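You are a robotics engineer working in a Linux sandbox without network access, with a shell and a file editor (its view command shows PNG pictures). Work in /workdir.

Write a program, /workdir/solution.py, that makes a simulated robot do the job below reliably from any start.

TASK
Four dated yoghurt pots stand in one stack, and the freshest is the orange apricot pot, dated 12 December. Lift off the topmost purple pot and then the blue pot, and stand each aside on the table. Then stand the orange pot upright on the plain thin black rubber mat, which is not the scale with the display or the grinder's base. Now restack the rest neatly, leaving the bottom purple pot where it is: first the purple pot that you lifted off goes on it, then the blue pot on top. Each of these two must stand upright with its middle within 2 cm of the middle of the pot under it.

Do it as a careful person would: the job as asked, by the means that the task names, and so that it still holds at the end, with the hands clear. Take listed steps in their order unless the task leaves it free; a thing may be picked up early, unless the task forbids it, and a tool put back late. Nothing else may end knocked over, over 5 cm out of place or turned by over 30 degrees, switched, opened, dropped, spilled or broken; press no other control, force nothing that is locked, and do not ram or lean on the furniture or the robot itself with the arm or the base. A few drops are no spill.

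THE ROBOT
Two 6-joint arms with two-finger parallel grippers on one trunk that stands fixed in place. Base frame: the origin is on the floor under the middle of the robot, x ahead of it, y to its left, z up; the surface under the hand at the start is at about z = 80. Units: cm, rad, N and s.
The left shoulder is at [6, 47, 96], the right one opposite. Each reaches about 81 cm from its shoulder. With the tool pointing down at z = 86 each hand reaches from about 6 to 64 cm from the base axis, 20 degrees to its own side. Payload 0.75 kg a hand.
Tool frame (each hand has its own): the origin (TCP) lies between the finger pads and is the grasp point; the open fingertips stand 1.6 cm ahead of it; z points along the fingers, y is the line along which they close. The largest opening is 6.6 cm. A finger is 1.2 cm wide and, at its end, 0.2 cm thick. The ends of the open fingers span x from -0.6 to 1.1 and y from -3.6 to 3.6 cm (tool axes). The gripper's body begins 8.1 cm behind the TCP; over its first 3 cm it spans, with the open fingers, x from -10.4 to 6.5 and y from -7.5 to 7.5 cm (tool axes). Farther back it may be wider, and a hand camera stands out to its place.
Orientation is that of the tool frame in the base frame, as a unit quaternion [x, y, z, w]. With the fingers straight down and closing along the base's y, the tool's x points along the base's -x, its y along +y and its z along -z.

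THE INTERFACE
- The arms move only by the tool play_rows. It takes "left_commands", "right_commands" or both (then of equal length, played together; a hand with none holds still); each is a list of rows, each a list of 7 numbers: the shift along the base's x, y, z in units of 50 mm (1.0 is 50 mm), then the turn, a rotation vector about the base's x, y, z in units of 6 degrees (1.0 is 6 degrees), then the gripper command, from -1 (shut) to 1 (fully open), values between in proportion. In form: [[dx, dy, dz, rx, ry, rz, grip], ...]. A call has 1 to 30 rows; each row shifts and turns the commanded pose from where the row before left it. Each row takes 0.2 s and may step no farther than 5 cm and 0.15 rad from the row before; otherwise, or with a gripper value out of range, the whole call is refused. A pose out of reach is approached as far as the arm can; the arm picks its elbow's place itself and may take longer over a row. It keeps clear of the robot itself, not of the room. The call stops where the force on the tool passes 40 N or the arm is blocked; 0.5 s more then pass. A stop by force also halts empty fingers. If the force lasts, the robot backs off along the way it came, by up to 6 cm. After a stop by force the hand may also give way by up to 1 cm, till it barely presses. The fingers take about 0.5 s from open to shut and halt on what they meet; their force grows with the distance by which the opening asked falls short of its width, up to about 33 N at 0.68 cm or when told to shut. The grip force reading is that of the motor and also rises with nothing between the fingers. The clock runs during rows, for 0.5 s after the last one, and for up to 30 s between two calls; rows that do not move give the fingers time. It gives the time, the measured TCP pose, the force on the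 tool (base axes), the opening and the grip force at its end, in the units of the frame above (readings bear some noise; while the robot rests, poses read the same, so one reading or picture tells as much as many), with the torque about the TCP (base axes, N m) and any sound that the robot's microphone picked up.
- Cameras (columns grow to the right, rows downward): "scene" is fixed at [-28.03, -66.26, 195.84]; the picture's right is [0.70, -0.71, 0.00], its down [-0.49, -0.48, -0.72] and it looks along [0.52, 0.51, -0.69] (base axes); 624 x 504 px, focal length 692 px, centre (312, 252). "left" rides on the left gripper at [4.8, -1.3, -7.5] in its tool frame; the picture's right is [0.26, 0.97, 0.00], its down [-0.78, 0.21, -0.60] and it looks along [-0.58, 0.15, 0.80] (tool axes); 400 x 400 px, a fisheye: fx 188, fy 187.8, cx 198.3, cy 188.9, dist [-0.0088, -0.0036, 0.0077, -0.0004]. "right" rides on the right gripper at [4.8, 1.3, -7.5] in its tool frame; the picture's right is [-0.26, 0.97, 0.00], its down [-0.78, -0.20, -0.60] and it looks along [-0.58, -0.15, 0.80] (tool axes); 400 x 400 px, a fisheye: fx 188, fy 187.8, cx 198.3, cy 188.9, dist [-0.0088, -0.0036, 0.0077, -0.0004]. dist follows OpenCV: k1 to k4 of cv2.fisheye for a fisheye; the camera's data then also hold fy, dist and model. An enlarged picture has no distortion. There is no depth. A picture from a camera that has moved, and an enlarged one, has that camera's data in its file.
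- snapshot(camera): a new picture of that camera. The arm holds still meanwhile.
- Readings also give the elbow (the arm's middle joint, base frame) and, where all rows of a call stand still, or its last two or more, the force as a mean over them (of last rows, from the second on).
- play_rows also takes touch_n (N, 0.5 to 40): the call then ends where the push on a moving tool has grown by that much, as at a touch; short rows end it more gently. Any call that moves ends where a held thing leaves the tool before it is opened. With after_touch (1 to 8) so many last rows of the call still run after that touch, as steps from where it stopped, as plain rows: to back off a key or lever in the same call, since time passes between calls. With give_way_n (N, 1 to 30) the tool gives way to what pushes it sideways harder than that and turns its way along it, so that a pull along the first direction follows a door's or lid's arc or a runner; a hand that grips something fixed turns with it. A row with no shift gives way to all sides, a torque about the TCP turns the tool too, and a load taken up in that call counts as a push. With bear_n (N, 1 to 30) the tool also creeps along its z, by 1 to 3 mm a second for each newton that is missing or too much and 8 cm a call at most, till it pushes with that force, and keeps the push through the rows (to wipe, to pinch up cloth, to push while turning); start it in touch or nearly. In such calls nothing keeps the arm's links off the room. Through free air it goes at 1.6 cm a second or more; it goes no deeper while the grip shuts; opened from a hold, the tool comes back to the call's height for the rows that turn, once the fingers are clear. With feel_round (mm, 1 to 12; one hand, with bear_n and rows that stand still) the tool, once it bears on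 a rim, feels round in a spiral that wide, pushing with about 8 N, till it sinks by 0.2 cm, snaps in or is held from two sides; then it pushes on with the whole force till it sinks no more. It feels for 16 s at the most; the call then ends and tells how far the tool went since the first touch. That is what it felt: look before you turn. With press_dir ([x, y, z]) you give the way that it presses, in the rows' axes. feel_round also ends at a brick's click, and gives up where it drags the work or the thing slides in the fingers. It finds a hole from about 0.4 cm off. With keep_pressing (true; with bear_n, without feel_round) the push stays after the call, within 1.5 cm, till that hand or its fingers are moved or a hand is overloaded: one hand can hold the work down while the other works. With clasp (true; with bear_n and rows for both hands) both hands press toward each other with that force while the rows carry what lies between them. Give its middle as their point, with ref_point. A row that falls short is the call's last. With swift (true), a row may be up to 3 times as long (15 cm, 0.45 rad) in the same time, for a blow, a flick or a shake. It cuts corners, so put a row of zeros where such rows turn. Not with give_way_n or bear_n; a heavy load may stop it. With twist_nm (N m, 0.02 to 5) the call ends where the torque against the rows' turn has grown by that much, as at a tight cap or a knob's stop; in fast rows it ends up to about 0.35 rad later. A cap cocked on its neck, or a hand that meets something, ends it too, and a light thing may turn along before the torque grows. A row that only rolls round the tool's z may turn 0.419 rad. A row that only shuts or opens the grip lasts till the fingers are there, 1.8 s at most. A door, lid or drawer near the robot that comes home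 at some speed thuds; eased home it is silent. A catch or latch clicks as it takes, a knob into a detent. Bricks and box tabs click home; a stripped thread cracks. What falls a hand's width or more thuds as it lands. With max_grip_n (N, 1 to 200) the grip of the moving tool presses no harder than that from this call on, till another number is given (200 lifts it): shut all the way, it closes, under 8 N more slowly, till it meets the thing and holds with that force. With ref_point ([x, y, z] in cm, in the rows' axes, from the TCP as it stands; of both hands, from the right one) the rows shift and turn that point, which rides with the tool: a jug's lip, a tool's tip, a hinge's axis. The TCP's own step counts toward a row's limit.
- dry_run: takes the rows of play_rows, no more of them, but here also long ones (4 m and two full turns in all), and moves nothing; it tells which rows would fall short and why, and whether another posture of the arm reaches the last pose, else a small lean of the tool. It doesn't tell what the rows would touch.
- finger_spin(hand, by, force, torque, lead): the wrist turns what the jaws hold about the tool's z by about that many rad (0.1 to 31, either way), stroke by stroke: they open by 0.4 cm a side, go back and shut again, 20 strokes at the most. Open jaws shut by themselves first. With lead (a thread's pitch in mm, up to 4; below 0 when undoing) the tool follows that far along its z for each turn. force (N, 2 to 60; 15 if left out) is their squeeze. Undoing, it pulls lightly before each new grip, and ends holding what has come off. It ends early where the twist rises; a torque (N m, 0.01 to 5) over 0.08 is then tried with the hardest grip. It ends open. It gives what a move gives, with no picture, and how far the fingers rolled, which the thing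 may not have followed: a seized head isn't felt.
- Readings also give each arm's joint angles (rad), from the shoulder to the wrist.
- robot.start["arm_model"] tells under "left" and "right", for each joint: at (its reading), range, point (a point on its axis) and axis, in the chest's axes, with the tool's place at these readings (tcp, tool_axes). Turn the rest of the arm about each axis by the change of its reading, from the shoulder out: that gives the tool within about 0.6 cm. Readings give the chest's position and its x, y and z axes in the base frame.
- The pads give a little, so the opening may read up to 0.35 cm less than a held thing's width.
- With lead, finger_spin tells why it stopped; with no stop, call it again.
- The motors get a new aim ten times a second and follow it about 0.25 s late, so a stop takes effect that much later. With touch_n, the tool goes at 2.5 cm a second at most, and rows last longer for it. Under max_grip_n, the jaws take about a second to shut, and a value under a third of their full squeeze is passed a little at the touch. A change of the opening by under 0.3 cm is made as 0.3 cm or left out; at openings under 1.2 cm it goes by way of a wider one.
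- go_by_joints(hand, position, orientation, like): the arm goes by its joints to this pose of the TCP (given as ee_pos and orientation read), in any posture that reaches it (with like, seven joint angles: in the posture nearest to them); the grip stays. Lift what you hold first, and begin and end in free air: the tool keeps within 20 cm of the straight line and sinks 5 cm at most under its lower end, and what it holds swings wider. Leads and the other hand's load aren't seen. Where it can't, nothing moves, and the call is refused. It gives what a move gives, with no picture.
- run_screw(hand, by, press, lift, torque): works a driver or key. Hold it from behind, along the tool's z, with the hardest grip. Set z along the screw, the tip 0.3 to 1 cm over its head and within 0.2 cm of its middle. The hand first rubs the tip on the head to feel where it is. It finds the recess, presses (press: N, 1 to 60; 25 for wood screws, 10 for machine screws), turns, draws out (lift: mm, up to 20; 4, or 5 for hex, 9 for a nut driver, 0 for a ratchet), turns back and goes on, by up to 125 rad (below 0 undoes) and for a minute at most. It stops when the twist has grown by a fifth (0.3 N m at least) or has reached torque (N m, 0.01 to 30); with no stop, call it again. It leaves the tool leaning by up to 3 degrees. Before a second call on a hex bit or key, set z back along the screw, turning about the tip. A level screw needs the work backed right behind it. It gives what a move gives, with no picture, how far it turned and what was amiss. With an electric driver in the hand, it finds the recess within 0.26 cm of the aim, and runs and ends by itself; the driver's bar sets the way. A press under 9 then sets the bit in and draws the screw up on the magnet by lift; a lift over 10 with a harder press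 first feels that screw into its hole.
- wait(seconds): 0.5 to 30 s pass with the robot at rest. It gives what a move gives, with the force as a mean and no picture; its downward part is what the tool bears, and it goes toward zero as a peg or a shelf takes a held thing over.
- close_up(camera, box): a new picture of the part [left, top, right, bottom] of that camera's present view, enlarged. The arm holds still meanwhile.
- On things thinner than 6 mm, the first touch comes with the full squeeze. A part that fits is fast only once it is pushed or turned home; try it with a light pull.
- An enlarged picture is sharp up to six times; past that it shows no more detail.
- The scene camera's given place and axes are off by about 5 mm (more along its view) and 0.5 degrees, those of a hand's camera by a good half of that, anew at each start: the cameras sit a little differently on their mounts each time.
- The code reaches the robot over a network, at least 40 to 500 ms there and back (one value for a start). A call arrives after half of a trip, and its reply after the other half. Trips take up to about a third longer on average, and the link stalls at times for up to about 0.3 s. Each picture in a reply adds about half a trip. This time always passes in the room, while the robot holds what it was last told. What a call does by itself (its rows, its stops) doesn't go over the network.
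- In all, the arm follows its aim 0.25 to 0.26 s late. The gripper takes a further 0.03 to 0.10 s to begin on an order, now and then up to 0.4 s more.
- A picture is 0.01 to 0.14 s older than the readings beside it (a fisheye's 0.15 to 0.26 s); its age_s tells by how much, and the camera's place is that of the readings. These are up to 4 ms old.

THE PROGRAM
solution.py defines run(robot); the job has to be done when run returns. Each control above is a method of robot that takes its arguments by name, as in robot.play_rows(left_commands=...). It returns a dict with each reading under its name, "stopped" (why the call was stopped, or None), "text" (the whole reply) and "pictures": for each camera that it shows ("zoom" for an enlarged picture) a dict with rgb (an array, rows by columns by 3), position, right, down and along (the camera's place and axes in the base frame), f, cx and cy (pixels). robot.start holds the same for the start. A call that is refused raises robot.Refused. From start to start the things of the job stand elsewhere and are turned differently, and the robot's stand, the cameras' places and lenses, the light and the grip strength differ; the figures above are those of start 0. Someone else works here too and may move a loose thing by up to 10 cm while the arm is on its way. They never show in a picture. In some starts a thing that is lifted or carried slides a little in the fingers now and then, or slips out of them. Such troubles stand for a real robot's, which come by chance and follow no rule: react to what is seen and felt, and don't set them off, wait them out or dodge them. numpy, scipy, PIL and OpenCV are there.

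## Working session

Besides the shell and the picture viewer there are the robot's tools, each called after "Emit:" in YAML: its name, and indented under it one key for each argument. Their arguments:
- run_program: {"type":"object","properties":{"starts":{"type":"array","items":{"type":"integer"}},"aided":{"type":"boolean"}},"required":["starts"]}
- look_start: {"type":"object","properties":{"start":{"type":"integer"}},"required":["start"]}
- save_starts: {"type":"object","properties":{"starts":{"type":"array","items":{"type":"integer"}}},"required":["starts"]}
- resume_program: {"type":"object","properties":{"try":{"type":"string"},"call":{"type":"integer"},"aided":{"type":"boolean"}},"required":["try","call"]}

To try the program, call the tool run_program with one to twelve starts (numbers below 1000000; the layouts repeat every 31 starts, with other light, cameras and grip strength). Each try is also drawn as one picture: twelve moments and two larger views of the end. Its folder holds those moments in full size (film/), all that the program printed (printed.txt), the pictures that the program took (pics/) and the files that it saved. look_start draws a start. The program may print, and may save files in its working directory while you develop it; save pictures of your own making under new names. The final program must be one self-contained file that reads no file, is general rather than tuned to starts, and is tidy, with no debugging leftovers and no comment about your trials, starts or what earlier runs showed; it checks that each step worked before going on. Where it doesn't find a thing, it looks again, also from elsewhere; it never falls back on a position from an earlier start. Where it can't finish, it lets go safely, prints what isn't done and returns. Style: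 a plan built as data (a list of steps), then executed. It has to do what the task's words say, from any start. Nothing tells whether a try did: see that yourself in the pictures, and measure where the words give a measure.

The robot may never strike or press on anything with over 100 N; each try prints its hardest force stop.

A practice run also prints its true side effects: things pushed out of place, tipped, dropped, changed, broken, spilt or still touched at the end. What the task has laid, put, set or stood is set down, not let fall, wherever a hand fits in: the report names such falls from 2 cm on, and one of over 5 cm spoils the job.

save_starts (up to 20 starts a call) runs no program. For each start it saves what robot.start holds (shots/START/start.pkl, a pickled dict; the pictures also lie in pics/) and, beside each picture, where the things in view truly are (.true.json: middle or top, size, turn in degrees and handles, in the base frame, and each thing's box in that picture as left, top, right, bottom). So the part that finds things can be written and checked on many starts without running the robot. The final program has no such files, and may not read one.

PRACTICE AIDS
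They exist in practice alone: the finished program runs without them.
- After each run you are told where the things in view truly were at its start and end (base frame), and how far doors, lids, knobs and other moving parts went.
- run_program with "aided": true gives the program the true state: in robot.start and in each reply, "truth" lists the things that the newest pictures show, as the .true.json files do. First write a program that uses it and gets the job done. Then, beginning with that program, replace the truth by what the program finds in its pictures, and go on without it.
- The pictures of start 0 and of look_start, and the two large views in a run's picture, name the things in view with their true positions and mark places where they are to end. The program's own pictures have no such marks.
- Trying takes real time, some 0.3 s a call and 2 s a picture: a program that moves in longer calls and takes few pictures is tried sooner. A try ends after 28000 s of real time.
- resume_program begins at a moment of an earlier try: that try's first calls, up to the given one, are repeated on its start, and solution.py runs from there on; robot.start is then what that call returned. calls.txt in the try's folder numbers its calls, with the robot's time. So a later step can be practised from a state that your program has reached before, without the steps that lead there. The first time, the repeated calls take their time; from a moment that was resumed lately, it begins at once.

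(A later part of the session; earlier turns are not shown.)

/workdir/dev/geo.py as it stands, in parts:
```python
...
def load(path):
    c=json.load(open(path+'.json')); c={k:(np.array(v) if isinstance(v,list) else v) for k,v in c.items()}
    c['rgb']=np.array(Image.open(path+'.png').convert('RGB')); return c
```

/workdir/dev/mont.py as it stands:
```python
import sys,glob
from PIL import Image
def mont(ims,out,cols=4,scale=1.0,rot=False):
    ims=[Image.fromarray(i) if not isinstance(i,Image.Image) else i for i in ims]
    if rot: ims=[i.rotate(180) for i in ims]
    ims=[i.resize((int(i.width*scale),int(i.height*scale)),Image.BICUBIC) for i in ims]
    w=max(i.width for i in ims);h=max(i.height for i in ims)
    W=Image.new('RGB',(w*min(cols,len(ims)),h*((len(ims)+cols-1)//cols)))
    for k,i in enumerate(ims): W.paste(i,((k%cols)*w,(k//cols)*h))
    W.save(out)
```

```bash
cd /workdir; cat > dev/vision.py <<'E'
import math
from dataclasses import dataclass, field, replace
from itertools import product

import cv2
import numpy as np
from scipy.spatial.transform import Rotation

# Lengths are in cm and angles in rad.
UP = np.array([0.0, 0.0, 1.0])
TABLE_Z = 80.0

# A pot is a cone with a printed sleeve, a bare collar and a flat lid wider than the jaws.
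POT_HEIGHT = 6.72
FOOT_RADIUS = 2.52
TAPER = 0.093
RIM_RADIUS = 3.4
LID_WHITE_RADIUS = 2.97
SLEEVE = (0.5, 5.45)
# Direction in (log red/green, log blue/green) from bare plastic to each print.
HUES = {"purple": (0.5, 0.87), "blue": (-0.8, 0.6), "orange": (0.65, -0.76)}

# Outline of the +y finger as the hand camera sees it (tool frame, y from the pad).
FINGER_OUTLINE = np.array([[2.13, 2.58, -4.36], [0.83, 0.07, 1.82],
                           [-0.17, 0.02, 1.71], [-2.73, 0.71, -5.75]])
FULL_GAP = 6.6


def unit(v):
    return v / np.maximum(np.linalg.norm(v, axis=-1, keepdims=True), 1e-9)


def dot(a, b):
    return (a * b).sum(-1)


def turn(rotation_vector):
    return Rotation.from_rotvec(rotation_vector).as_matrix()


def angle_between(a, b):
    return math.acos(float(np.clip(dot(unit(a), unit(b)), -1, 1)))


def lattice(*ranges):
    """All points of a grid given as (half width, step) along each axis."""
    axes = [np.arange(-round(half / step), round(half / step) + 1) * step for half, step in ranges]
    return np.stack(np.meshgrid(*axes, indexing="ij"), -1).reshape(-1, len(axes))


# ---------------------------------------------------------------- pictures

class View:
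    """A picture, its camera, and the slopes of its log brightness and hue."""

    def __init__(self, picture, eye=None, axes=None):
        self.picture = picture
        self.rgb = picture["rgb"]
        self.eye = np.array(picture["position"] if eye is None else eye, float)
        self.axes = np.array([picture[k] for k in ("right", "down", "along")]) if axes is None else axes
        logs = cv2.GaussianBlur(np.log(self.rgb.astype(np.float32) + 12), (0, 0), 0.9)
        red, green, blue = cv2.split(logs)
        self.tone = cv2.merge([(red + green + blue) / 3, red - green, blue - green])
        self.slope_v, self.slope_u = np.gradient(self.tone, axis=(0, 1))
        self.usable = np.zeros(self.rgb.shape[:2], np.uint8)
        self.usable[3:-3, 3:-3] = 1
        if "dist" in picture:
            v, u = np.indices(self.usable.shape)
            self.usable[np.hypot(u - picture["cx"], v - picture["cy"]) > picture["f"]] = 0

    def project(self, points):
        p = self.picture
        d = (points - self.eye) @ self.axes.T
        if "dist" in p:
            r = np.maximum(np.hypot(d[..., 0], d[..., 1]), 1e-9)
            t = np.arctan2(r, d[..., 2])
            k, t2 = p["dist"], np.minimum(t * t, 3.0)
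            scale = t * (1 + t2 * (k[0] + t2 * (k[1] + t2 * (k[2] + t2 * k[3])))) / r
        else:
            scale = 1 / np.maximum(d[..., 2], 1e-3)
        return np.stack([p["cx"] + p["f"] * scale * d[..., 0],
                         p["cy"] + p.get("fy", p["f"]) * scale * d[..., 1]], -1)

    def pixel_size(self, point):
        """Width of one pixel at the given point."""
        return float(np.linalg.norm(point - self.eye)) / self.picture["f"]

    @staticmethod
    def sample(image, pixels):
        flat = np.clip(pixels, -9, 9999).astype(np.float32).reshape(-1, pixels.shape[-2], 2)
        values = cv2.remap(image, flat, None, cv2.INTER_LINEAR)
        return values.reshape(pixels.shape[:-1] + image.shape[2:])

    def curve(self, points, tangents):
        """Pixels and pixel normals of points on a curve."""
        pixels = self.project(points)
        along = unit(self.project(points + 0.02 * tangents) - pixels)
        return pixels, np.stack([-along[..., 1], along[..., 0]], -1)

    def edge(self, pixels, normals, signature):
        """How well each pixel shows the expected edge; a zero signature accepts any contrast."""
        su, sv = self.sample(self.slope_u, pixels), self.sample(self.slope_v, pixels)
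        nu, nv = normals[..., :1].astype(np.float32), normals[..., 1:].astype(np.float32)
        across, along = su * nu + sv * nv, sv * nu - su * nv
        any_edge = np.sqrt(dot(across, across)) - np.sqrt(dot(along, along))
        this_edge = dot(across, signature) - 0.5 * np.abs(dot(along, signature))
        return np.where(signature.any(-1), this_edge, any_edge)


def saturate(strength):
    return strength / (np.abs(strength) + 0.04)


def edge_score(view, points, tangents, signature, weight):
    """Mean edge support (at most 1) of each outline in a batch."""
    pixels, normals = view.curve(points, tangents)
    seen = weight * (view.sample(view.usable, pixels) > 0)
    support = dot(saturate(view.edge(pixels, normals, signature)), seen)
    return support / np.maximum(seen.sum(-1), 0.6 * weight.sum(-1) + 1e-9)


def snap_to_edges(view, outline, spread, reaches=(4, 4, 3, 2, 2, 1.5)):
    """Robust Gauss-Newton fit of outline(parameters) to the picture, from zero parameters."""
    count = len(spread)
    x = np.zeros(count)
    probes = np.vstack([np.zeros(count), 1e-3 * np.eye(count)])
    for reach in reaches:
        points, tangents, signature, weight = outline(x + probes)
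        pixels, normals = view.curve(points[0], tangents[0])
        jacobian = dot(view.project(points[1:]) - pixels, normals).T / 1e-3
        steps = np.linspace(-reach, reach, 25)
        line = pixels + steps[:, None, None] * normals
        strength = view.edge(line, normals, signature) * (view.sample(view.usable, line) > 0)
        best = (strength * np.exp(-0.5 * (steps / (1.5 * reach)) ** 2)[:, None]).argmax(0)
        trust = weight[0] * np.maximum(saturate(strength[best, np.arange(len(best))]), 0)
        trust = trust * (np.abs(steps[best]) < reach)
        change = np.zeros(count)
        prior = np.diag(1 / np.square(spread))
        for _ in range(4):
            w = trust / (1 + ((steps[best] - jacobian @ change) / (0.4 * reach)) ** 2)
            change = np.linalg.solve(jacobian.T @ (w[:, None] * jacobian) + prior,
                                     jacobian.T @ (w * steps[best]) - prior @ x)
        x = x + change
    return x, float(edge_score(view, *outline(x[None]))[0])


# ---------------------------------------------------------------- the hand camera's mount

def finger_edges():
    """Points and tangents along the outlines of both open fingers."""
    points, tangents = [], []
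    for side in (1, -1):
        corners = (FINGER_OUTLINE + [0, FULL_GAP / 2, 0]) * [1, side, 1]
        for a, b, count in zip(corners, corners[1:], (16, 4, 28)):
            points.append(a + (np.arange(count)[:, None] + 0.5) / count * (b - a))
            tangents.append(np.tile(side * unit(b - a), (count, 1)))
    return np.vstack(points), np.vstack(tangents)


def fit_mount(picture, eye, axes):
    """The camera's true place in the tool frame, from where it sees the open fingers."""
    view = View(picture, eye, axes)
    points, tangents = finger_edges()
    darker_inside = np.tile([1.0, 0.5, 0.0], (len(points), 1))

    def outline(x):
        moved = eye + np.einsum("nmi,nij->nmj", points - eye - x[:, None, :3], turn(x[:, 3:]))
        return moved, np.broadcast_to(tangents, moved.shape), darker_inside, np.ones(moved.shape[:2])

    shifts = lattice((0.9, 0.09), (0.72, 0.09), (0.9, 0.15))
    shifts = np.hstack([shifts, np.zeros_like(shifts)])
    first = shifts[edge_score(view, *outline(shifts)).argmax()]
    x, score = snap_to_edges(view, lambda x: outline(first + x), [0.4] * 3 + [0.006] * 3, (3, 2, 2, 1.5))
    x = first + x
    return eye + x[:3], axes @ turn(x[3:]).T, score


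# ---------------------------------------------------------------- pots

@dataclass
class Sighting:
    foot: np.ndarray
    axis: np.ndarray
    score: float = 0.0

    def at(self, height):
        return self.foot + height * self.axis

    @property
    def middle(self):
        return self.at(POT_HEIGHT / 2)

    @property
    def top(self):
        return self.at(POT_HEIGHT)


def pot_outline(feet, axes, eye, colour, covered=False):
    """Edges of a batch of pots as seen from eye: points, tangents, signatures and weights."""
    axes = np.broadcast_to(axes, feet.shape)
    eye_height = dot(eye - feet, axes)[:, None]
    level = eye - feet - eye_height * axes
    distance = np.maximum(np.linalg.norm(level, axis=1, keepdims=True), 1e-3)
    front = level / distance
    aside = np.cross(axes, front)
    limb = np.arccos(np.clip((FOOT_RADIUS + TAPER * eye_height) / distance, -1, 0.999))
    from_above = eye_height > POT_HEIGHT + 0.12 * distance
    open_lid = from_above & (not covered)
    to_print = np.array([0.0, *HUES[colour]])
    parts = []

    def add(angle, height, radius, signature, weight, ring=True):
        angle, height, radius, weight = np.broadcast_arrays(angle, height, radius, weight, limb)[:4]
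        cos, sin = np.cos(angle), np.sin(angle)
        local = np.stack([radius * cos, radius * sin, height], -1)
        tangent = np.stack([-sin, cos, 0 * cos] if ring else [TAPER * cos, TAPER * sin, 1 + 0 * cos], -1)
        parts.append((local, tangent, np.tile(signature, (angle.shape[1], 1)), weight))

    def wall(height):
        return FOOT_RADIUS + TAPER * height

    heights = np.linspace(0.6, 5.9, 14)[None]
    arc = limb * np.linspace(-0.8, 0.8, 14)
    near, far = np.linspace(-1.5, 1.5, 16)[None], np.linspace(1.7, 2 * np.pi - 1.7, 14)[None]
    for side in (1, -1):
        add(side * limb, heights, wall(heights), 0 * to_print, 1.3, ring=False)
    add(arc, SLEEVE[1], wall(SLEEVE[1]), to_print, 1.0)
    add(arc, SLEEVE[0], wall(SLEEVE[0]), -to_print, 1.0)
    add(near, POT_HEIGHT, RIM_RADIUS, 0 * to_print, 0.8)
    add(far, POT_HEIGHT, RIM_RADIUS, 0 * to_print, 0.8 * open_lid)
    add(np.hstack([near, far])[:, ::2], POT_HEIGHT, LID_WHITE_RADIUS, to_print, 0.6 * open_lid)

    local, tangents, weight = (np.concatenate([p[i] for p in parts], 1) for i in (0, 1, 3))
    rise = POT_HEIGHT - local[..., 2]
    share = rise / np.maximum(eye_height - local[..., 2], 1e-3)
    crossing = np.hypot(local[..., 0] + share * (distance - local[..., 0]), (1 - share) * local[..., 1])
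    under_lid = (rise > 0) & (share < 1) & (crossing < RIM_RADIUS + 0.1)
    frame = np.stack([front, aside, axes], 1)
    return (feet[:, None] + local @ frame, tangents @ frame,
            np.vstack([p[2] for p in parts]).astype(np.float32), weight * ~under_lid)


def pot_scores(view, feet, axes, colour, covered=False):
    axes = np.broadcast_to(axes, feet.shape)
    return np.concatenate([
        edge_score(view, *pot_outline(feet[i:i + 1000], axes[i:i + 1000], view.eye, colour, covered))
        for i in range(0, len(feet), 1000)])


def refine_pot(view, guess, colour, covered=False, lean=0.05, spread=(1.0, 1.0, 1.0)):
    """Fit a pot's place and lean, starting within a few pixels of it."""
    across = np.linalg.svd(guess.axis[None])[2][1:]

    def place(x):
        axes = unit(guess.axis + x[:, 3:] @ across)
        return guess.middle + x[:, :3] - POT_HEIGHT / 2 * axes, axes

    x, score = snap_to_edges(view, lambda x: pot_outline(*place(x), view.eye, colour, covered),
                             [*spread, lean, lean])
    feet, axes = place(x[None])
    return Sighting(feet[0], axes[0], score)


def distinct_peaks(points, scores, apart, count):
    """Indices of the best scores whose points lie apart from each other."""
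    scores, chosen = scores.copy(), []
    while len(chosen) < count and np.isfinite(scores.max()):
        chosen.append(int(scores.argmax()))
        scores[np.linalg.norm(points - points[chosen[-1]], axis=1) < apart] = -np.inf
    return chosen


def find_pot(view, guess, colour, reach, covered=False):
    """The best-fitting pot of this colour within about reach of the guess."""
    sight = unit(guess.middle - view.eye)
    aside = unit(np.cross(guess.axis, sight))
    step = 2.5 * view.pixel_size(guess.middle)
    depth_step = min(step * np.linalg.norm(guess.middle - view.eye) / 3.4, reach)
    shifts = lattice((reach, depth_step), (reach, step), (reach, step))
    feet = guess.foot + shifts @ np.array([sight, aside, np.cross(sight, aside)])
    scores = pot_scores(view, feet, guess.axis, colour, covered)
    fits = [refine_pot(view, Sighting(feet[i], guess.axis), colour, covered)
            for i in distinct_peaks(feet, scores, 2.2 * step, 5)]
    return max(fits, key=lambda fit: fit.score)
E
cat > dev/dbg.py <<'E'
import cv2, numpy as np, pickle
from mont import mont
def draw(V,view,fits,scale=2,rot=False,crop=None):
    im=cv2.resize((255*(view.rgb/255)**.7).astype(np.uint8),None,fx=scale,fy=scale,interpolation=cv2.INTER_CUBIC)
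    allp=[]
    for f,col,cov in fits:
        P,T,S,W=V.pot_outline(f.foot[None],f.axis,view.eye,col,cov)
        uv=view.project(P[0]); ok=view.sample(view.usable,uv[None])[0]>0; allp.append(uv)
        for (u,v),w,o in zip(uv,W[0],ok):
            if w>0 and abs(u)<5000 and abs(v)<5000: cv2.circle(im,(int((u+.5)*scale),int((v+.5)*scale)),1,(0,255,0) if o else (255,0,0),-1)
    if crop and allp:
        c=np.vstack(allp); c=(c.min(0)+c.max(0))/2*scale; im=cv2.getRectSubPix(im,(crop,crop),(float(c[0]),float(c[1])))
    return np.ascontiguousarray(im[::-1,::-1]) if rot else im
E
cat > dev/t1.py <<'E'
import sys,time; sys.path.insert(0,'/workdir/dev')
import vision as V; from vision import *; from dbg import *
np.set_printoptions(precision=2,suppress=True,linewidth=200)
offs=pickle.load(open('dev/offs.pkl','rb'))
def pose(l,h): return np.array(l[h+'_ee_pos']),Rotation.from_quat(l[h+'_orientation']).as_matrix()
M={}
C0={'right':np.array([4.81,1.27,-7.43]),'left':np.array([4.81,-1.27,-7.43])}
sc=[];er=[]
for s in range(40):
  d=pickle.load(open(f'shots/{s}/start.pkl','rb'))
  for h in ('left','right'):
    p,R=pose(d,h); pic=d['pictures'][h]; t=time.time()
    M[h,s]=m=fit_mount(pic,R.T@(pic['position']-p),np.array([pic[k] for k in ('right','down','along')])@R)
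    sc.append(m[2]); er.append(m[0]-C0[h]-offs[h,s][:3])
print(np.sort(sc)[:5],np.abs(er).max(0),np.std(er,0),time.time()-t)
L=pickle.load(open('runs/004_start3/log.pkl','rb')); ims=[]
for i,l in enumerate(L):
    h='right' if i<6 else 'left'; p,R=pose(l['last'],h); e,ax,_=M[h,3]
    view=View(l['pic'],p+R@e,ax@R.T); fits=[]
    for k,col in enumerate(['purple','orange','blue','purple']):
        t=time.time(); g=Sighting(np.array([44,0,80+6.72*k]),UP)
        if view.sample(view.usable,view.project(g.middle)[None,None])[0,0]==0: continue
        f=find_pot(view,g,col,2.5,k<3); fits.append((f,col,k<3))
        print(h,l['tag'],k,'d',f.middle-g.middle,'lean',np.degrees(f.axis[:2]),'%.2f %.1fs'%(f.score,time.time()-t))
    ims.append(draw(V,view,fits,1.5,True))
mont(ims[:3]+ims[8:11],'/tmp/a.png',3)
E
python3 dev/t1.py
```

```text
[0.71 0.73 0.73 0.73 0.73] [0.04 0.06 0.15] [0.01 0.02 0.02] 0.12583208084106445
right far 0 d [ 0.25 -0.61  0.38] lean [ 0.06 -1.37] 0.35 0.0s
right far 1 d [ 2.01  2.81 -0.73] lean [-0.29 -4.97] 0.48 0.0s
right far 2 d [-1.   -1.49  0.49] lean [-0.27  4.97] 0.52 0.0s
right far 3 d [ 0.36  0.32 -0.28] lean [-1.17  0.9 ] 0.48 0.0s
right 12 0 d [-1.47 -1.26  2.82] lean [1.26 2.2 ] 0.46 0.0s
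right 12 1 d [ 0.15  0.43 -0.23] lean [-0.66  1.16] 0.49 0.0s
right 12 2 d [-0.41  0.29  0.  ] lean [-2.38  0.39] 0.44 0.0s
right 12 3 d [-0.31  0.6  -0.19] lean [-0.48  1.7 ] 0.63 0.1s
right 7 0 d [-1.02 -0.92  3.01] lean [-1.67  0.88] 0.45 0.0s
right 7 1 d [ 0.29  0.41 -0.43] lean [0.59 1.  ] 0.55 0.1s
right 7 2 d [ 0.22  0.83 -1.54] lean [-2.36  0.19] 0.51 0.1s
right 7 3 d [-0.39  0.35 -0.09] lean [-0.28  1.37] 0.61 0.1s
right low1 0 d [-0.7   0.08  0.7 ] lean [-3.38 -2.15] 0.54 0.1s
right low1 1 d [-0.69  0.26  0.17] lean [-2.18  0.87] 0.54 0.1s
right low1 2 d [-0.1   3.7   0.33] lean [-4.2   1.87] 0.50 0.1s
right low1 3 d [-0.6   0.89 -0.05] lean [-0.72  1.4 ] 0.60 0.1s
right low2 0 d [-0.7   0.55  0.11] lean [-0.57  1.34] 0.56 0.1s
right low2 1 d [-0.88  0.59  0.03] lean [-1.44  1.77] 0.54 0.1s
right low2 2 d [-0.74  0.93 -0.1 ] lean [-1.63 -0.01] 0.56 0.1s
right low2 3 d [-0.71  1.18  0.35] lean [2.32 2.76] 0.49 0.1s
right low3 0 d [-0.77  0.82 -0.07] lean [0.81 1.48] 0.55 0.1s
right low3 1 d [-0.86  0.91 -0.01] lean [-1.25 -0.13] 0.64 0.1s
right low3 2 d [-0.81  1.15  0.14] lean [1.33 2.12] 0.55 0.1s
right low3 3 d [1.66 6.66 2.16] lean [0.23 0.32] 0.27 0.0s
left far 0 d [-0.56  0.33 -1.54] lean [ 4.87 -0.04] 0.56 0.0s
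left far 1 d [ 1.39 -0.83 -1.29] lean [-1.35 -3.26] 0.54 0.0s
left far 2 d [-0.76  1.45 -0.75] lean [ 4.23 -2.78] 0.56 0.0s
left far 3 d [ 0.63  0.53 -1.14] lean [ 2.46 -0.97] 0.52 0.0s
left 12 0 d [-0.77  1.22  0.11] lean [1.63 0.78] 0.64 0.0s
left 12 1 d [-0.17  1.04 -0.21] lean [-0.26  2.62] 0.56 0.0s
left 12 2 d [ 0.12  1.11 -0.36] lean [-0.77  2.41] 0.54 0.0s
left 12 3 d [ 0.63  1.03 -0.79] lean [ 2.8  -0.09] 0.65 0.1s
left 7 0 d [-1.23  1.54  2.94] lean [1.14 1.02] 0.70 0.0s
left 7 1 d [ 0.09  0.64 -0.52] lean [1.01 1.06] 0.54 0.0s
left 7 2 d [ 0.03  1.   -0.15] lean [-1.11  2.83] 0.57 0.1s
left 7 3 d [ 0.65  0.78 -0.72] lean [ 3.56 -0.19] 0.64 0.1s
left low1 0 d [-0.33  1.01  0.16] lean [1.12 1.54] 0.63 0.1s
left low1 1 d [ 0.23  0.9  -0.38] lean [1.4  0.16] 0.64 0.1s
left low1 2 d [ 0.59  0.87 -0.58] lean [2.95 0.82] 0.57 0.1s
left low1 3 d [ 1.01  0.87 -0.67] lean [3.11 0.03] 0.58 0.1s
left low2 0 d [ 0.24  1.21 -0.14] lean [0.28 1.68] 0.59 0.1s
left low2 1 d [ 0.8   1.05 -0.59] lean [ 2.87 -0.21] 0.60 0.1s
left low2 2 d [ 1.08  1.11 -0.73] lean [ 3.07 -0.73] 0.56 0.1s
left low2 3 d [ 1.87  0.94 -0.18] lean [-0.08  1.82] 0.51 0.1s
left low3 0 d [ 0.68  1.28 -0.39] lean [0.18 1.25] 0.61 0.1s
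left low3 1 d [ 1.19  1.14 -0.58] lean [2.41 0.09] 0.65 0.1s
left low3 2 d [2.04 0.89 0.02] lean [0.68 0.36] 0.52 0.1s
left low3 3 d [ 1.63  1.42 -3.57] lean [-1.52 -3.77] 0.24 0.0s
```

View /tmp/a.png

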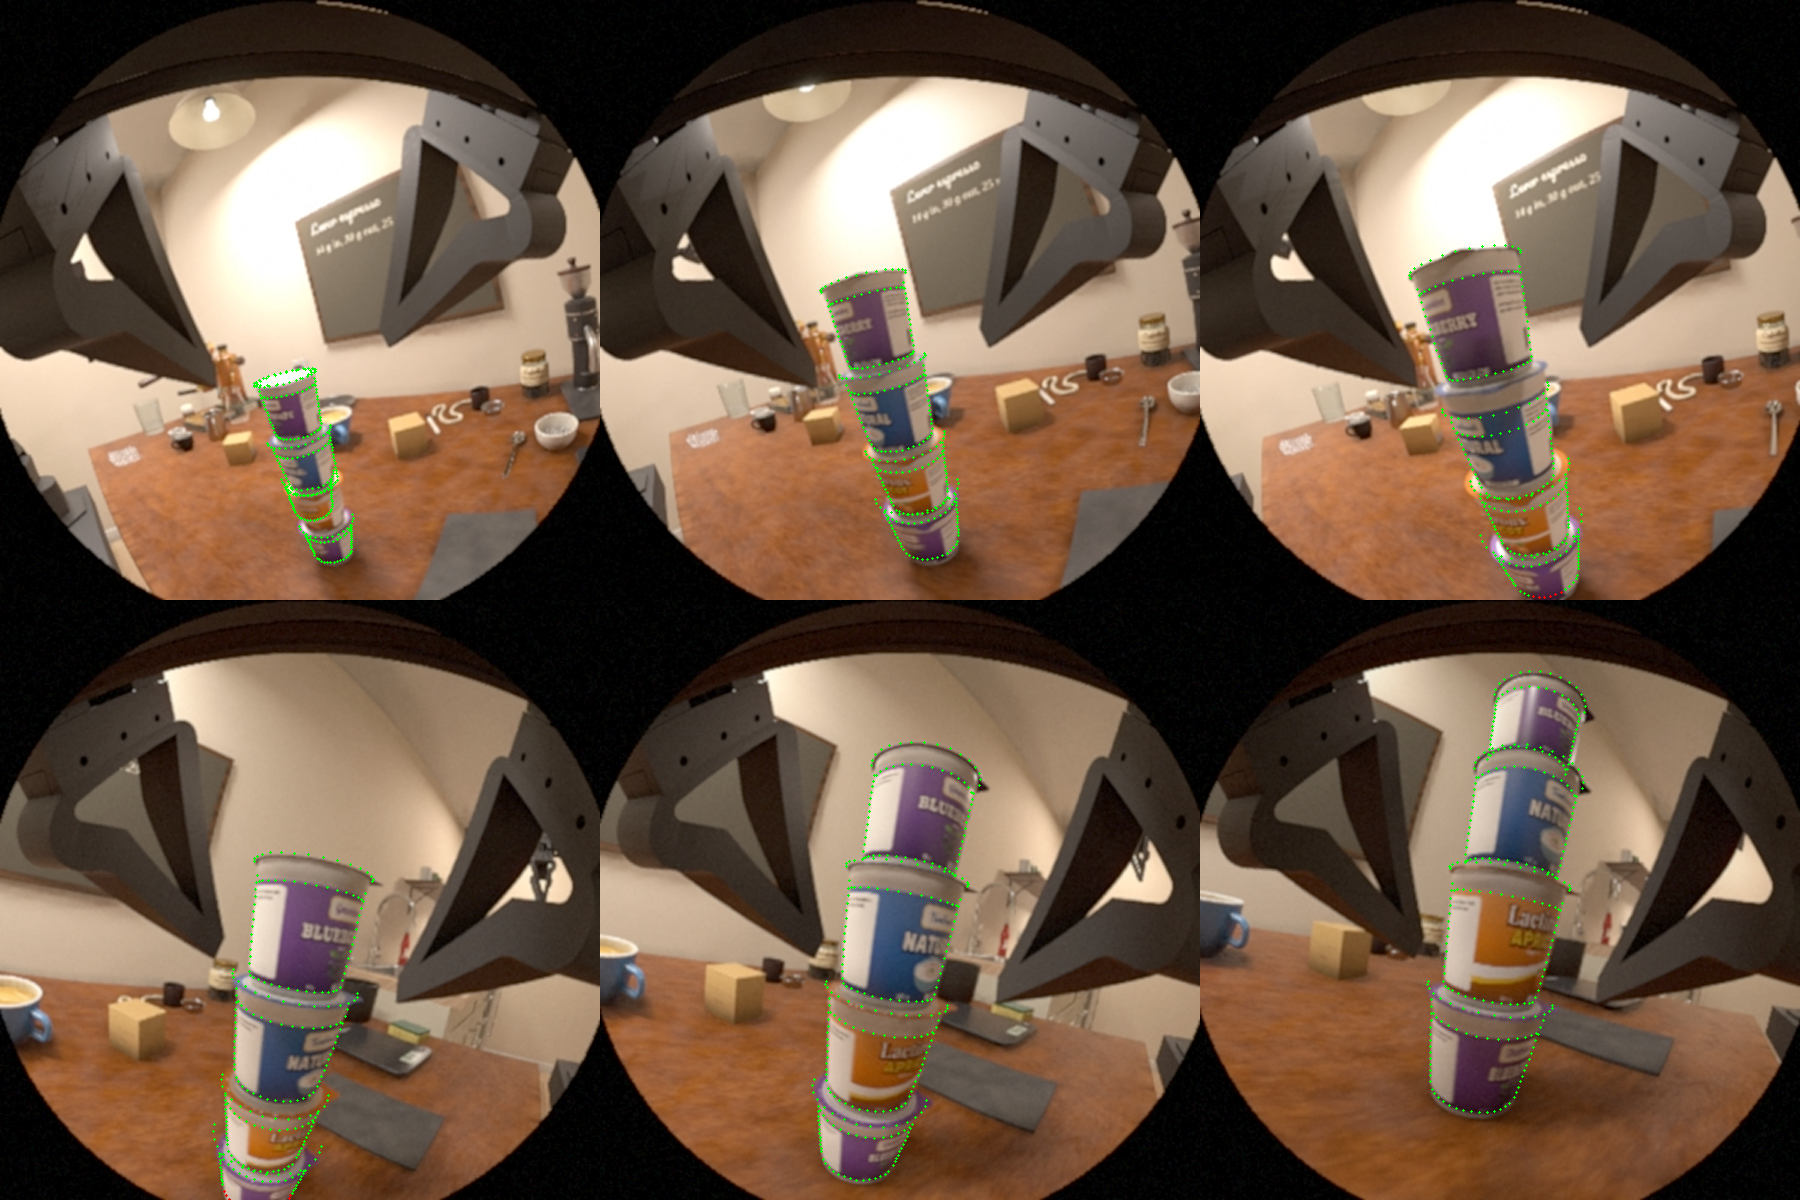

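```bash
cd /workdir; python3 - <<'E'
s=open('dev/vision.py').read()
old=s[s.index("        logs = cv2.GaussianBlur"):s.index("        self.usable = np.zeros")]
new='''        light = self.rgb.astype(np.float32) + 12
        sharp, around = cv2.GaussianBlur(light, (0, 0), 0.8), cv2.GaussianBlur(light, (0, 0), 3.0)
        self.tone = np.log(sharp) @ TO_TONE
        self.slope_v, self.slope_u = (slope / around @ TO_TONE for slope in np.gradient(sharp, axis=(0, 1)))
'''
s=s.replace(old,new).replace('''# Outline of the +y''','''TO_TONE = np.array([[1 / 3, 1, 0], [1 / 3, -1, -1], [1 / 3, 0, 1]], np.float32)

# Outline of the +y''')
open('dev/vision.py','w').write(s)
E
cat > dev/t2.py <<'E'
import sys,time; sys.path.insert(0,'/workdir/dev')
import vision as V; from vision import *; from dbg import *; from geo import load
from scipy.optimize import minimize
np.set_printoptions(precision=2,suppress=True,linewidth=200)
def pose(l,h): return np.array(l[h+'_ee_pos']),Rotation.from_quat(l[h+'_orientation']).as_matrix()
M={}; d=pickle.load(open(f'shots/3/start.pkl','rb'))
for h in ('left','right'):
    p,R=pose(d,h); pic=d['pictures'][h]
    M[h]=fit_mount(pic,R.T@(pic['position']-p),np.array([pic[k] for k in ('right','down','along')])@R)
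L=pickle.load(open('runs/004_start3/log.pkl','rb')); views=[]
for i,l in enumerate(L):
    h='right' if i<6 else 'left'; p,R=pose(l['last'],h); e,ax,_=M[h]
    view=View(l['pic'],p+R@e,ax@R.T); k={'low1':2,'low2':1,'low3':0}.get(l['tag'],3)
    f=find_pot(view,Sighting(np.array([44,0,80+6.72*k]),UP),COL:=['purple','orange','blue','purple'][k],2,k<3)
    views.append([view,f.at(-6.72*k+13.44),f.axis])
COLS=['purple','orange','blue','purple']
def column(view,mid,axis,sh=None):
    def o(x):
        out=[]
        for r in x:
            a=unit(axis+np.r_[r[3:5],0]); 
            if len(r)>5: V.FOOT_RADIUS,V.TAPER,s0,s1,V.RIM_RADIUS=sh+r[5:]; V.SLEEVE=(s0,s1)
            ps=[pot_outline((mid+r[:3]+a*6.72*(k-2))[None],a,view.eye,COLS[k],k<3) for k in range(4)]
            out.append((np.concatenate([p[0] for p in ps],1),np.concatenate([p[1] for p in ps],1),np.vstack([p[2] for p in ps]),np.concatenate([p[3] for p in ps],1)))
        return np.vstack([q[0] for q in out]),np.vstack([q[1] for q in out]),out[0][2],np.vstack([q[3] for q in out])
    return o
sh=np.array([2.52,.093,.5,5.45,3.4])
for v in views:
    V.FOOT_RADIUS,V.TAPER,s0,s1,V.RIM_RADIUS=sh; V.SLEEVE=(s0,s1)
    x,s=snap_to_edges(v[0],column(*v),[1,1,1,.1,.1],(6,6,4,4,3,2,2)); v[1]=v[1]+x[:3]; v[2]=unit(v[2]+np.r_[x[3:],0])
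    y,s2=snap_to_edges(v[0],column(*v,sh),[1,1,1,.1,.1,.3,.03,.3,.3,.3],(3,2,2,1.5))
    print(v[1]-[44,0,93.44],np.degrees(v[2][:2]),'%.2f %.2f'%(s,s2),(sh+y[5:])*[1,10,1,1,1],np.degrees(y[3:5]))
E
python3 dev/t2.py
```

```text
[ 0.48 -0.04 -0.22] [-1.28  1.31] 0.42 0.46 [2.52 1.27 0.66 5.54 3.25] [0.37 0.13]
[-0.14  0.37 -0.13] [-1.14  1.17] 0.48 0.51 [2.53 0.99 0.62 5.56 3.09] [-0.06 -0.25]
[-0.24  0.16 -0.04] [-0.7   1.44] 0.49 0.52 [2.53 1.08 0.49 5.57 3.48] [0.21 0.11]
[-0.54  0.58 -0.03] [-0.41  1.74] 0.54 0.56 [2.53 0.96 0.5  5.54 3.43] [-0.04 -0.05]
[-0.75  0.8   0.06] [-0.3   1.56] 0.51 0.55 [2.55 0.9  0.44 5.57 3.4 ] [-0.35 -0.4 ]
[-0.94  0.92 -0.02] [-0.64  0.82] 0.41 0.45 [2.54 0.81 0.53 5.54 3.26] [-0.12 -0.12]
[-0.17  0.6  -1.05] [3.8  0.09] 0.51 0.55 [2.61 1.14 0.52 5.55 3.13] [-0.22  0.04]
[ 0.18  0.84 -0.71] [2.87 0.59] 0.58 0.60 [2.56 1.08 0.56 5.58 3.54] [ 0.3  -0.17]
[ 0.19  0.66 -0.64] [2.77 0.58] 0.56 0.59 [2.58 1.04 0.5  5.56 3.52] [ 0.53 -0.27]
[ 0.52  0.77 -0.58] [3.13 0.23] 0.58 0.63 [2.58 0.94 0.59 5.6  3.46] [-0.35  0.36]
[ 1.08  0.99 -0.59] [ 3.72 -0.1 ] 0.52 0.57 [2.62 0.88 0.5  5.54 3.29] [-0.87  0.46]
[ 1.32  1.18 -0.54] [2.77 0.3 ] 0.47 0.50 [2.6  0.79 0.52 5.54 3.29] [-0.65  0.39]
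```

```bash
cd /workdir; python3 - <<'E'
s=open('dev/vision.py').read()
s=s.replace("FOOT_RADIUS = 2.52","FOOT_RADIUS = 2.55").replace("SLEEVE = (0.5, 5.45)","SLEEVE = (0.52, 5.56)")
s=s.replace("step = 2.5 * view.pixel_size","step = 1.6 * view.pixel_size").replace("2.2 * step, 5)","3 * step, 6)")
open('dev/vision.py','w').write(s)
s=open('dev/t2.py').read()
s=s[:s.index("sh=np.array")]+'''
for v,l in zip(views,L):
    x,s=snap_to_edges(v[0],column(*v),[1,1,1,.1,.1],(6,6,4,4,3,2,2)); v[1]=v[1]+x[:3]; v[2]=unit(v[2]+np.r_[x[3:],0])
    k0={'low1':2,'low2':1,'low3':0}.get(l['tag'],3)
    for k in {k0,max(k0-1,0)}:
        t=time.time(); ref=Sighting(v[1]+v[2]*6.72*(k-2),v[2])
        f=find_pot(v[0],Sighting(np.array([44,0,80+6.72*k]),UP),COLS[k],2.5,k<3)
        print(l['tag'],k,f.middle-ref.middle,np.degrees(f.axis-ref.axis)[:2],'%.2f ref %.2f  %.2fs'%(f.score,pot_scores(v[0],ref.foot[None],ref.axis,COLS[k],k<3)[0],time.time()-t))
'''
open('dev/t3.py','w').write(s)
E
python3 dev/t3.py
```

```text
far 2 [-1.27 -1.42  0.59] [1.22 3.48] 0.51 ref 0.45  0.05s
far 3 [ 0.09  0.1  -0.03] [ 0.03 -0.29] 0.50 ref 0.50  0.06s
12 2 [-0.08  0.01  0.12] [-1.26 -1.89] 0.48 ref 0.45  0.10s
12 3 [0.05 0.05 0.01] [ 0.22 -0.47] 0.67 ref 0.67  0.11s
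7 2 [0.   0.12 0.08] [-1.35 -1.07] 0.50 ref 0.44  0.19s
7 3 [ 0.   -0.02  0.01] [-0.15 -0.72] 0.62 ref 0.62  0.27s
low1 1 [-0.06 -0.07  0.05] [-0.27  0.04] 0.55 ref 0.54  0.19s
low1 2 [ 0.03  0.05 -0.03] [ 0.64 -0.08] 0.50 ref 0.50  0.27s
low2 0 [-0.03 -0.03  0.08] [-0.07 -0.67] 0.55 ref 0.54  0.20s
low2 1 [-0.04 -0.03 -0.  ] [-0.48 -0.04] 0.56 ref 0.53  0.27s
low3 0 [-0.02 -0.05 -0.03] [0.77 0.01] 0.57 ref 0.53  0.26s
far 2 [-0.11  0.11 -0.4 ] [ 0.54 -3.73] 0.58 ref 0.55  0.05s
far 3 [-0.09  0.04 -0.01] [-0.95 -1.16] 0.55 ref 0.55  0.06s
12 2 [-0.14  0.13  0.3 ] [-3.15  1.79] 0.58 ref 0.58  0.10s
12 3 [ 0.01 -0.    0.01] [-0.95  0.2 ] 0.66 ref 0.66  0.11s
7 2 [-0.23  0.22  0.42] [-3.33  1.89] 0.58 ref 0.57  0.20s
7 3 [-0.03  0.02  0.  ] [-0.28  0.42] 0.65 ref 0.64  0.29s
low1 1 [-0.03  0.06  0.09] [-1.53 -0.41] 0.63 ref 0.60  0.19s
low1 2 [ 0.04 -0.04  0.01] [-0.33  0.64] 0.63 ref 0.62  0.29s
low2 0 [-0.25  0.21  0.33] [-1.49  0.68] 0.63 ref 0.62  0.19s
low2 1 [-0.01  0.01 -0.  ] [-0.37  0.02] 0.66 ref 0.65  0.29s
low3 0 [-0.05  0.03  0.03] [-1.12 -0.02] 0.66 ref 0.66  0.29s
```

```bash
cd /workdir; cat >> dev/vision.py <<'E'


# ---------------------------------------------------------------- the table top

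WORK_AREA = np.array([[24.0, -45.0], [76.0, 55.0]])
MAT_SIZE = np.array([20.0, 13.0])
MAT_THICKNESS = 0.6
MAP_STEP = 0.5


def table_grid(middle, halves, step, z=TABLE_Z):
    flat = np.asarray(middle)[:2] + lattice((halves[0], step), (halves[1], step))
    return np.column_stack([flat, np.full(len(flat), z)])


def find_piles(view, colours, middle, halves, z=TABLE_Z, count=3):
    """Likely feet of a straight pile of these colours (bottom first), with their scores."""
    step = 1.6 * view.pixel_size(np.array([*middle[:2], z]))
    feet = table_grid(middle, halves, step, z)
    feet = feet[view.sample(view.usable, view.project(feet + UP * POT_HEIGHT / 2)[:, None])[:, 0] > 0]
    scores = np.zeros(len(feet))
    for level, colour in reversed(list(enumerate(colours))):
        if len(feet) == 0:
            return []
        scores += pot_scores(view, feet + level * POT_HEIGHT * UP, UP, colour, level + 1 < len(colours))
        keep = np.argsort(-scores)[:max(len(feet) // 4, 500)]
        feet, scores = feet[keep], scores[keep]
    return [Sighting(feet[i], UP, scores[i] / len(colours)) for i in distinct_peaks(feet, scores, 4, count)]


class TableMap:
    """A view laid flat on the table, with each cell rated as bare wood and as black rubber."""

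    def __init__(self, view, middle, halves, z=TABLE_Z):
        shape = [2 * round(half / MAP_STEP) + 1 for half in halves]
        self.cells = table_grid(middle, halves, MAP_STEP, z).reshape(*shape, 3)
        pixels = view.project(self.cells)
        self.seen = view.sample(view.usable, pixels) > 0
        self.tone = view.sample(view.tone, pixels)
        redness = self.tone[..., 1] - self.tone[..., 2]
        wood = self.tone[self.seen & (redness >= np.median(redness[self.seen]))] if self.seen.any() else np.ones((1, 3))
        self.wood_tone = np.median(wood, 0)
        share = redness / (self.wood_tone[1] - self.wood_tone[2])
        self.grey = np.clip((0.52 - share) / 0.14, -1, 1) * self.seen
        brighter = self.tone[..., 0] - self.wood_tone[0]
        self.rubber = np.minimum(self.grey, np.clip((0.75 - brighter) / 0.2, -1, 1)) * self.seen


@dataclass
class Mat:
    middle: np.ndarray
    yaw: float
    score: float

    def margin(self, point):
        """How far inside the mat's edge a point lies."""
        local = (turn(-self.yaw * UP) @ (point - self.middle))[:2]
        return float((MAT_SIZE / 2 - np.abs(local)).min())


def find_mat(view, middle, halves, z=TABLE_Z):
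    """The dark patch of the mat's size with bare wood all round it."""
    plan = TableMap(view, middle, np.asarray(halves) + 14, z + MAT_THICKNESS / 2)
    offsets = lattice((14, MAP_STEP), (14, MAP_STEP))
    side = round(math.sqrt(len(offsets)))
    best = Mat(np.zeros(3), 0.0, -1.0)
    for yaw in np.radians(np.arange(0, 180, 4)):
        beyond = (np.abs(offsets @ turn(yaw * UP)[:2, :2]) - MAT_SIZE / 2).reshape(side, side, 2)
        out = beyond.max(-1)

        def mean(image, region):
            return cv2.filter2D(image.astype(np.float32), -1, region / np.float32(region.sum()),
                                borderType=cv2.BORDER_CONSTANT)

        inside = np.minimum(mean(plan.rubber, out < -0.3), mean(plan.rubber, (out < -0.3) & (out > -2)))
        score = (inside + mean(-plan.grey, (out > 0.3) & (out < 2))) / 2
        i = np.unravel_index(score.argmax(), score.shape)
        if score[i] > best.score:
            best = Mat(plan.cells[i] + UP * MAT_THICKNESS / 2, yaw, float(score[i]))
    return best
E
cat > dev/t4.py <<'E'
import sys,time,json; sys.path.insert(0,'/workdir/dev')
import vision as V; from vision import *; from dbg import *
np.set_printoptions(precision=1,suppress=True,linewidth=200)
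COLS=['purple','orange','blue','purple']; ims=[]
for s in range(40):
    d=pickle.load(open(f'shots/{s}/start.pkl','rb')); T=json.load(open(f'shots/{s}/pics/000_scene.true.json'))['things']
    pot=np.array([x for x in T if x['name']=='yoghurt pot'][0]['centre']); mat=[x for x in T if x['name']=='tamping mat'][0]
    v=View(d['pictures']['scene']); t=time.time(); mid=WORK_AREA.mean(0); hv=np.ptp(WORK_AREA,axis=0)/2
    P=find_piles(v,COLS,mid,hv); t1=time.time()-t
    m=find_mat(v,mid,hv); v2=View(d['pictures']['right']); m2=find_mat(v2,[50,-15],[20,25])
    print(s,(P[0].foot-pot)[:2],'%.2f %.2f %.1fs'%(P[0].score,P[1].score,t1),'| mat',(m.middle-mat['centre'])[:2],'%.2f'%m.score,'| hand',(m2.middle-mat['centre'])[:2],'%.2f'%m2.score)
    if s in (0,1,6,10,12,28,30,35):
        pl=TableMap(v,mid,hv+14); ims.append(np.dstack([pl.rubber,pl.grey,pl.grey])[::-1,::-1]*127+128)
mont([i.astype(np.uint8) for i in ims],'/tmp/a.png',4,1.5)
E
python3 dev/t4.py
```

```text
Traceback (most recent call last):
  File "/workdir/dev/t4.py", line 9, in <module>
    P=find_piles(v,COLS,mid,hv); t1=time.time()-t
  File "/workdir/dev/vision.py", line 306, in find_piles
    feet = feet[view.sample(view.usable, view.project(feet + UP * POT_HEIGHT / 2)[:, None])[:, 0] > 0]
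                ~~~~~~~~~~~^^^^^^^^^^^^^^^^^^^^^^^^^^^^^^^^^^^^^^^^^^^^^^^^^^^^^^^^^^^^^^^^
  File "/workdir/dev/vision.py", line 93, in sample
    values = cv2.remap(image, flat, None, cv2.INTER_LINEAR)
cv2.error: OpenCV(4.12.0) /io/opencv/modules/imgproc/src/imgwarp.cpp:1713: error: (-215:Assertion failed) dst.cols < SHRT_MAX && dst.rows < SHRT_MAX && src.cols < SHRT_MAX && src.rows < SHRT_MAX in function 'remap'
```

```bash
cd /workdir; python3 - <<'E'
s=open('dev/vision.py').read()
old=s[s.index("        flat = np.clip(pixels"):s.index("    def curve")]
new='''        flat = np.clip(pixels, -9, 9999).astype(np.float32).reshape(-1, 2)
        rows = np.pad(flat, ((0, -len(flat) % 256), (0, 0))).reshape(-1, 256, 2)
        values = cv2.remap(image, rows, None, cv2.INTER_LINEAR).reshape(-1, *image.shape[2:])
        return values[:len(flat)].reshape(pixels.shape[:-1] + image.shape[2:])

    def sees(self, points):
        return self.sample(self.usable, self.project(points)) > 0

'''
s=s.replace(old,new).replace("feet[view.sample(view.usable, view.project(feet + UP * POT_HEIGHT / 2)[:, None])[:, 0] > 0]","feet[view.sees(feet + UP * POT_HEIGHT / 2)]")
open('dev/vision.py','w').write(s)
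E
python3 dev/t4.py
```

```text
0 [ 0.6 -0.8] 0.35 0.20 0.9s | mat [ 0.4 -0.8] 0.95 | hand [-0.6 -0.3] 0.81
1 [0.  0.5] 0.50 0.21 0.5s | mat [-1.4  0.6] 0.99 | hand [ 1.6 -2.9] 0.53
2 [1.8 0. ] 0.49 0.20 0.3s | mat [ 0.8 -0.1] 1.00 | hand [  9.3 -27.1] 0.60
3 [0.2 0.9] 0.42 0.13 1.0s | mat [0.4 1.2] 0.98 | hand [-0.1 -2.3] 0.63
4 [ 2.  -0.1] 0.53 0.21 0.4s | mat [ 1.7 -0.3] 0.99 | hand [-1.8  1.7] 0.72
5 [0.7 0.3] 0.49 0.21 0.4s | mat [-0.6 -0.1] 0.99 | hand [-2.1 -4.1] 0.61
6 [-1.2  1.4] 0.58 0.23 1.0s | mat [-1.4  1.5] 0.71 | hand [ 0.1 -0.5] 0.74
7 [ 0.9 -0.6] 0.51 0.21 0.3s | mat [ 0.5 -0.9] 0.98 | hand [0.5 2.1] 0.75
8 [0.8 0. ] 0.45 0.18 0.3s | mat [ 0.8 -0.2] 0.97 | hand [-2.7 -0.2] 0.82
9 [-0.5  0. ] 0.44 0.20 0.4s | mat [-0.1  0.1] 0.98 | hand [-1.1  4.6] 0.66
10 [ 1.  -1.6] 0.57 0.18 1.0s | mat [ 0.7 -1.9] 0.84 | hand [-1.8  4.6] 0.55
11 [-1.9 -2.4] 0.44 0.15 1.1s | mat [-1.5 -1.5] 0.97 | hand [ 1.  -0.5] 0.57
12 [-1.1  0.6] 0.46 0.20 1.4s | mat [-1.1  1.1] 0.55 | hand [ 12.9 -27.4] 0.50
13 [ 0.5 -0.8] 0.52 0.22 0.5s | mat [ 0.6 -0.8] 0.99 | hand [  9.1 -24.3] 0.49
14 [0.2 0.3] 0.36 0.22 0.9s | mat [0.7 0.7] 0.53 | hand [ 2.7 -0.3] 0.63
15 [-0.1  0. ] 0.50 0.25 0.5s | mat [ 0.1 -0.2] 0.98 | hand [ 2.6 -1.2] 0.52
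16 [0.5 0.5] 0.45 0.24 0.4s | mat [-0.1  0.1] 0.98 | hand [-0.1 -0.4] 0.53
17 [1.3 0. ] 0.48 0.24 0.5s | mat [-0.1  0. ] 0.99 | hand [-0.6  0. ] 0.70
18 [-0.1  1.1] 0.49 0.22 0.5s | mat [-0.5  0.8] 0.97 | hand [ 10.5 -26.2] 0.60
19 [-0.  -0.7] 0.48 0.21 0.9s | mat [-0.4 -0.9] 0.92 | hand [-0.9  2.1] 0.58
20 [-0.2  0. ] 0.46 0.19 0.4s | mat [ 0.1 -0.1] 0.99 | hand [  5.6 -25.1] 0.51
21 [ 1.  -0.6] 0.51 0.23 0.4s | mat [ 1.3 -0.8] 0.99 | hand [ 15.3 -24.8] 0.50
22 [0.7 0.8] 0.47 0.20 0.4s | mat [0.2 0.4] 0.99 | hand [-1.3 -6.1] 0.74
23 [1.5 1. ] 0.52 0.21 0.5s | mat [1.7 1.2] 1.00 | hand [ 0.7 -1.8] 0.54
24 [-0.7  0. ] 0.49 0.25 0.5s | mat [-0.5  0.3] 0.99 | hand [0.  0.8] 0.55
25 [0.1 0. ] 0.52 0.26 0.5s | mat [1.  0.5] 0.98 | hand [-4. -2.] 0.70
26 [-0.8  0. ] 0.46 0.22 0.4s | mat [-0.5  0. ] 0.97 | hand [  3.5 -24. ] 0.55
27 [-0.6 -1.3] 0.47 0.21 1.1s | mat [-0.5 -1. ] 0.74 | hand [-0.5 -1.5] 0.55
28 [ 0.8 -1.3] 0.55 0.18 1.3s | mat [ 0.3 -1.6] 0.73 | hand [-1.7  2.9] 0.70
29 [0.7 0. ] 0.50 0.22 0.4s | mat [1.4 0.1] 0.99 | hand [-4.1 -2.9] 0.66
30 [-0.8  0.5] 0.56 0.21 1.1s | mat [-0.5  0.6] 0.98 | hand [-3.   4.1] 0.59
31 [0.9 0.5] 0.51 0.22 0.4s | mat [0.9 0.7] 0.98 | hand [-1.1  0.2] 0.78
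32 [-0.6 -0.9] 0.47 0.24 0.6s | mat [-0.9 -0.9] 0.75 | hand [ 17.6 -29.4] 0.51
33 [-0.4 -0.6] 0.49 0.17 0.3s | mat [-0.2 -0.6] 0.98 | hand [-1.2 -0.6] 0.73
34 [-0.1  0.7] 0.48 0.23 0.3s | mat [-0.6  0.7] 0.98 | hand [-0.6 -1.8] 0.64
35 [1.3 2.2] 0.49 0.18 1.1s | mat [0.7 1.7] 0.63 | hand [-0.3  2.2] 0.85
36 [0.6 0.4] 0.44 0.22 0.4s | mat [-0.6  0.4] 1.00 | hand [-1.6 -4.1] 0.65
37 [-0.5  1. ] 0.50 0.22 0.5s | mat [-0.4  1. ] 0.98 | hand [-0.4 -1. ] 0.71
38 [0.4 0. ] 0.51 0.21 0.3s | mat [1.  0.1] 0.98 | hand [0.5 2.6] 0.72
39 [-0.1  0. ] 0.43 0.23 0.4s | mat [-0.2  0.3] 0.98 | hand [-2.7  0.3] 0.86
```

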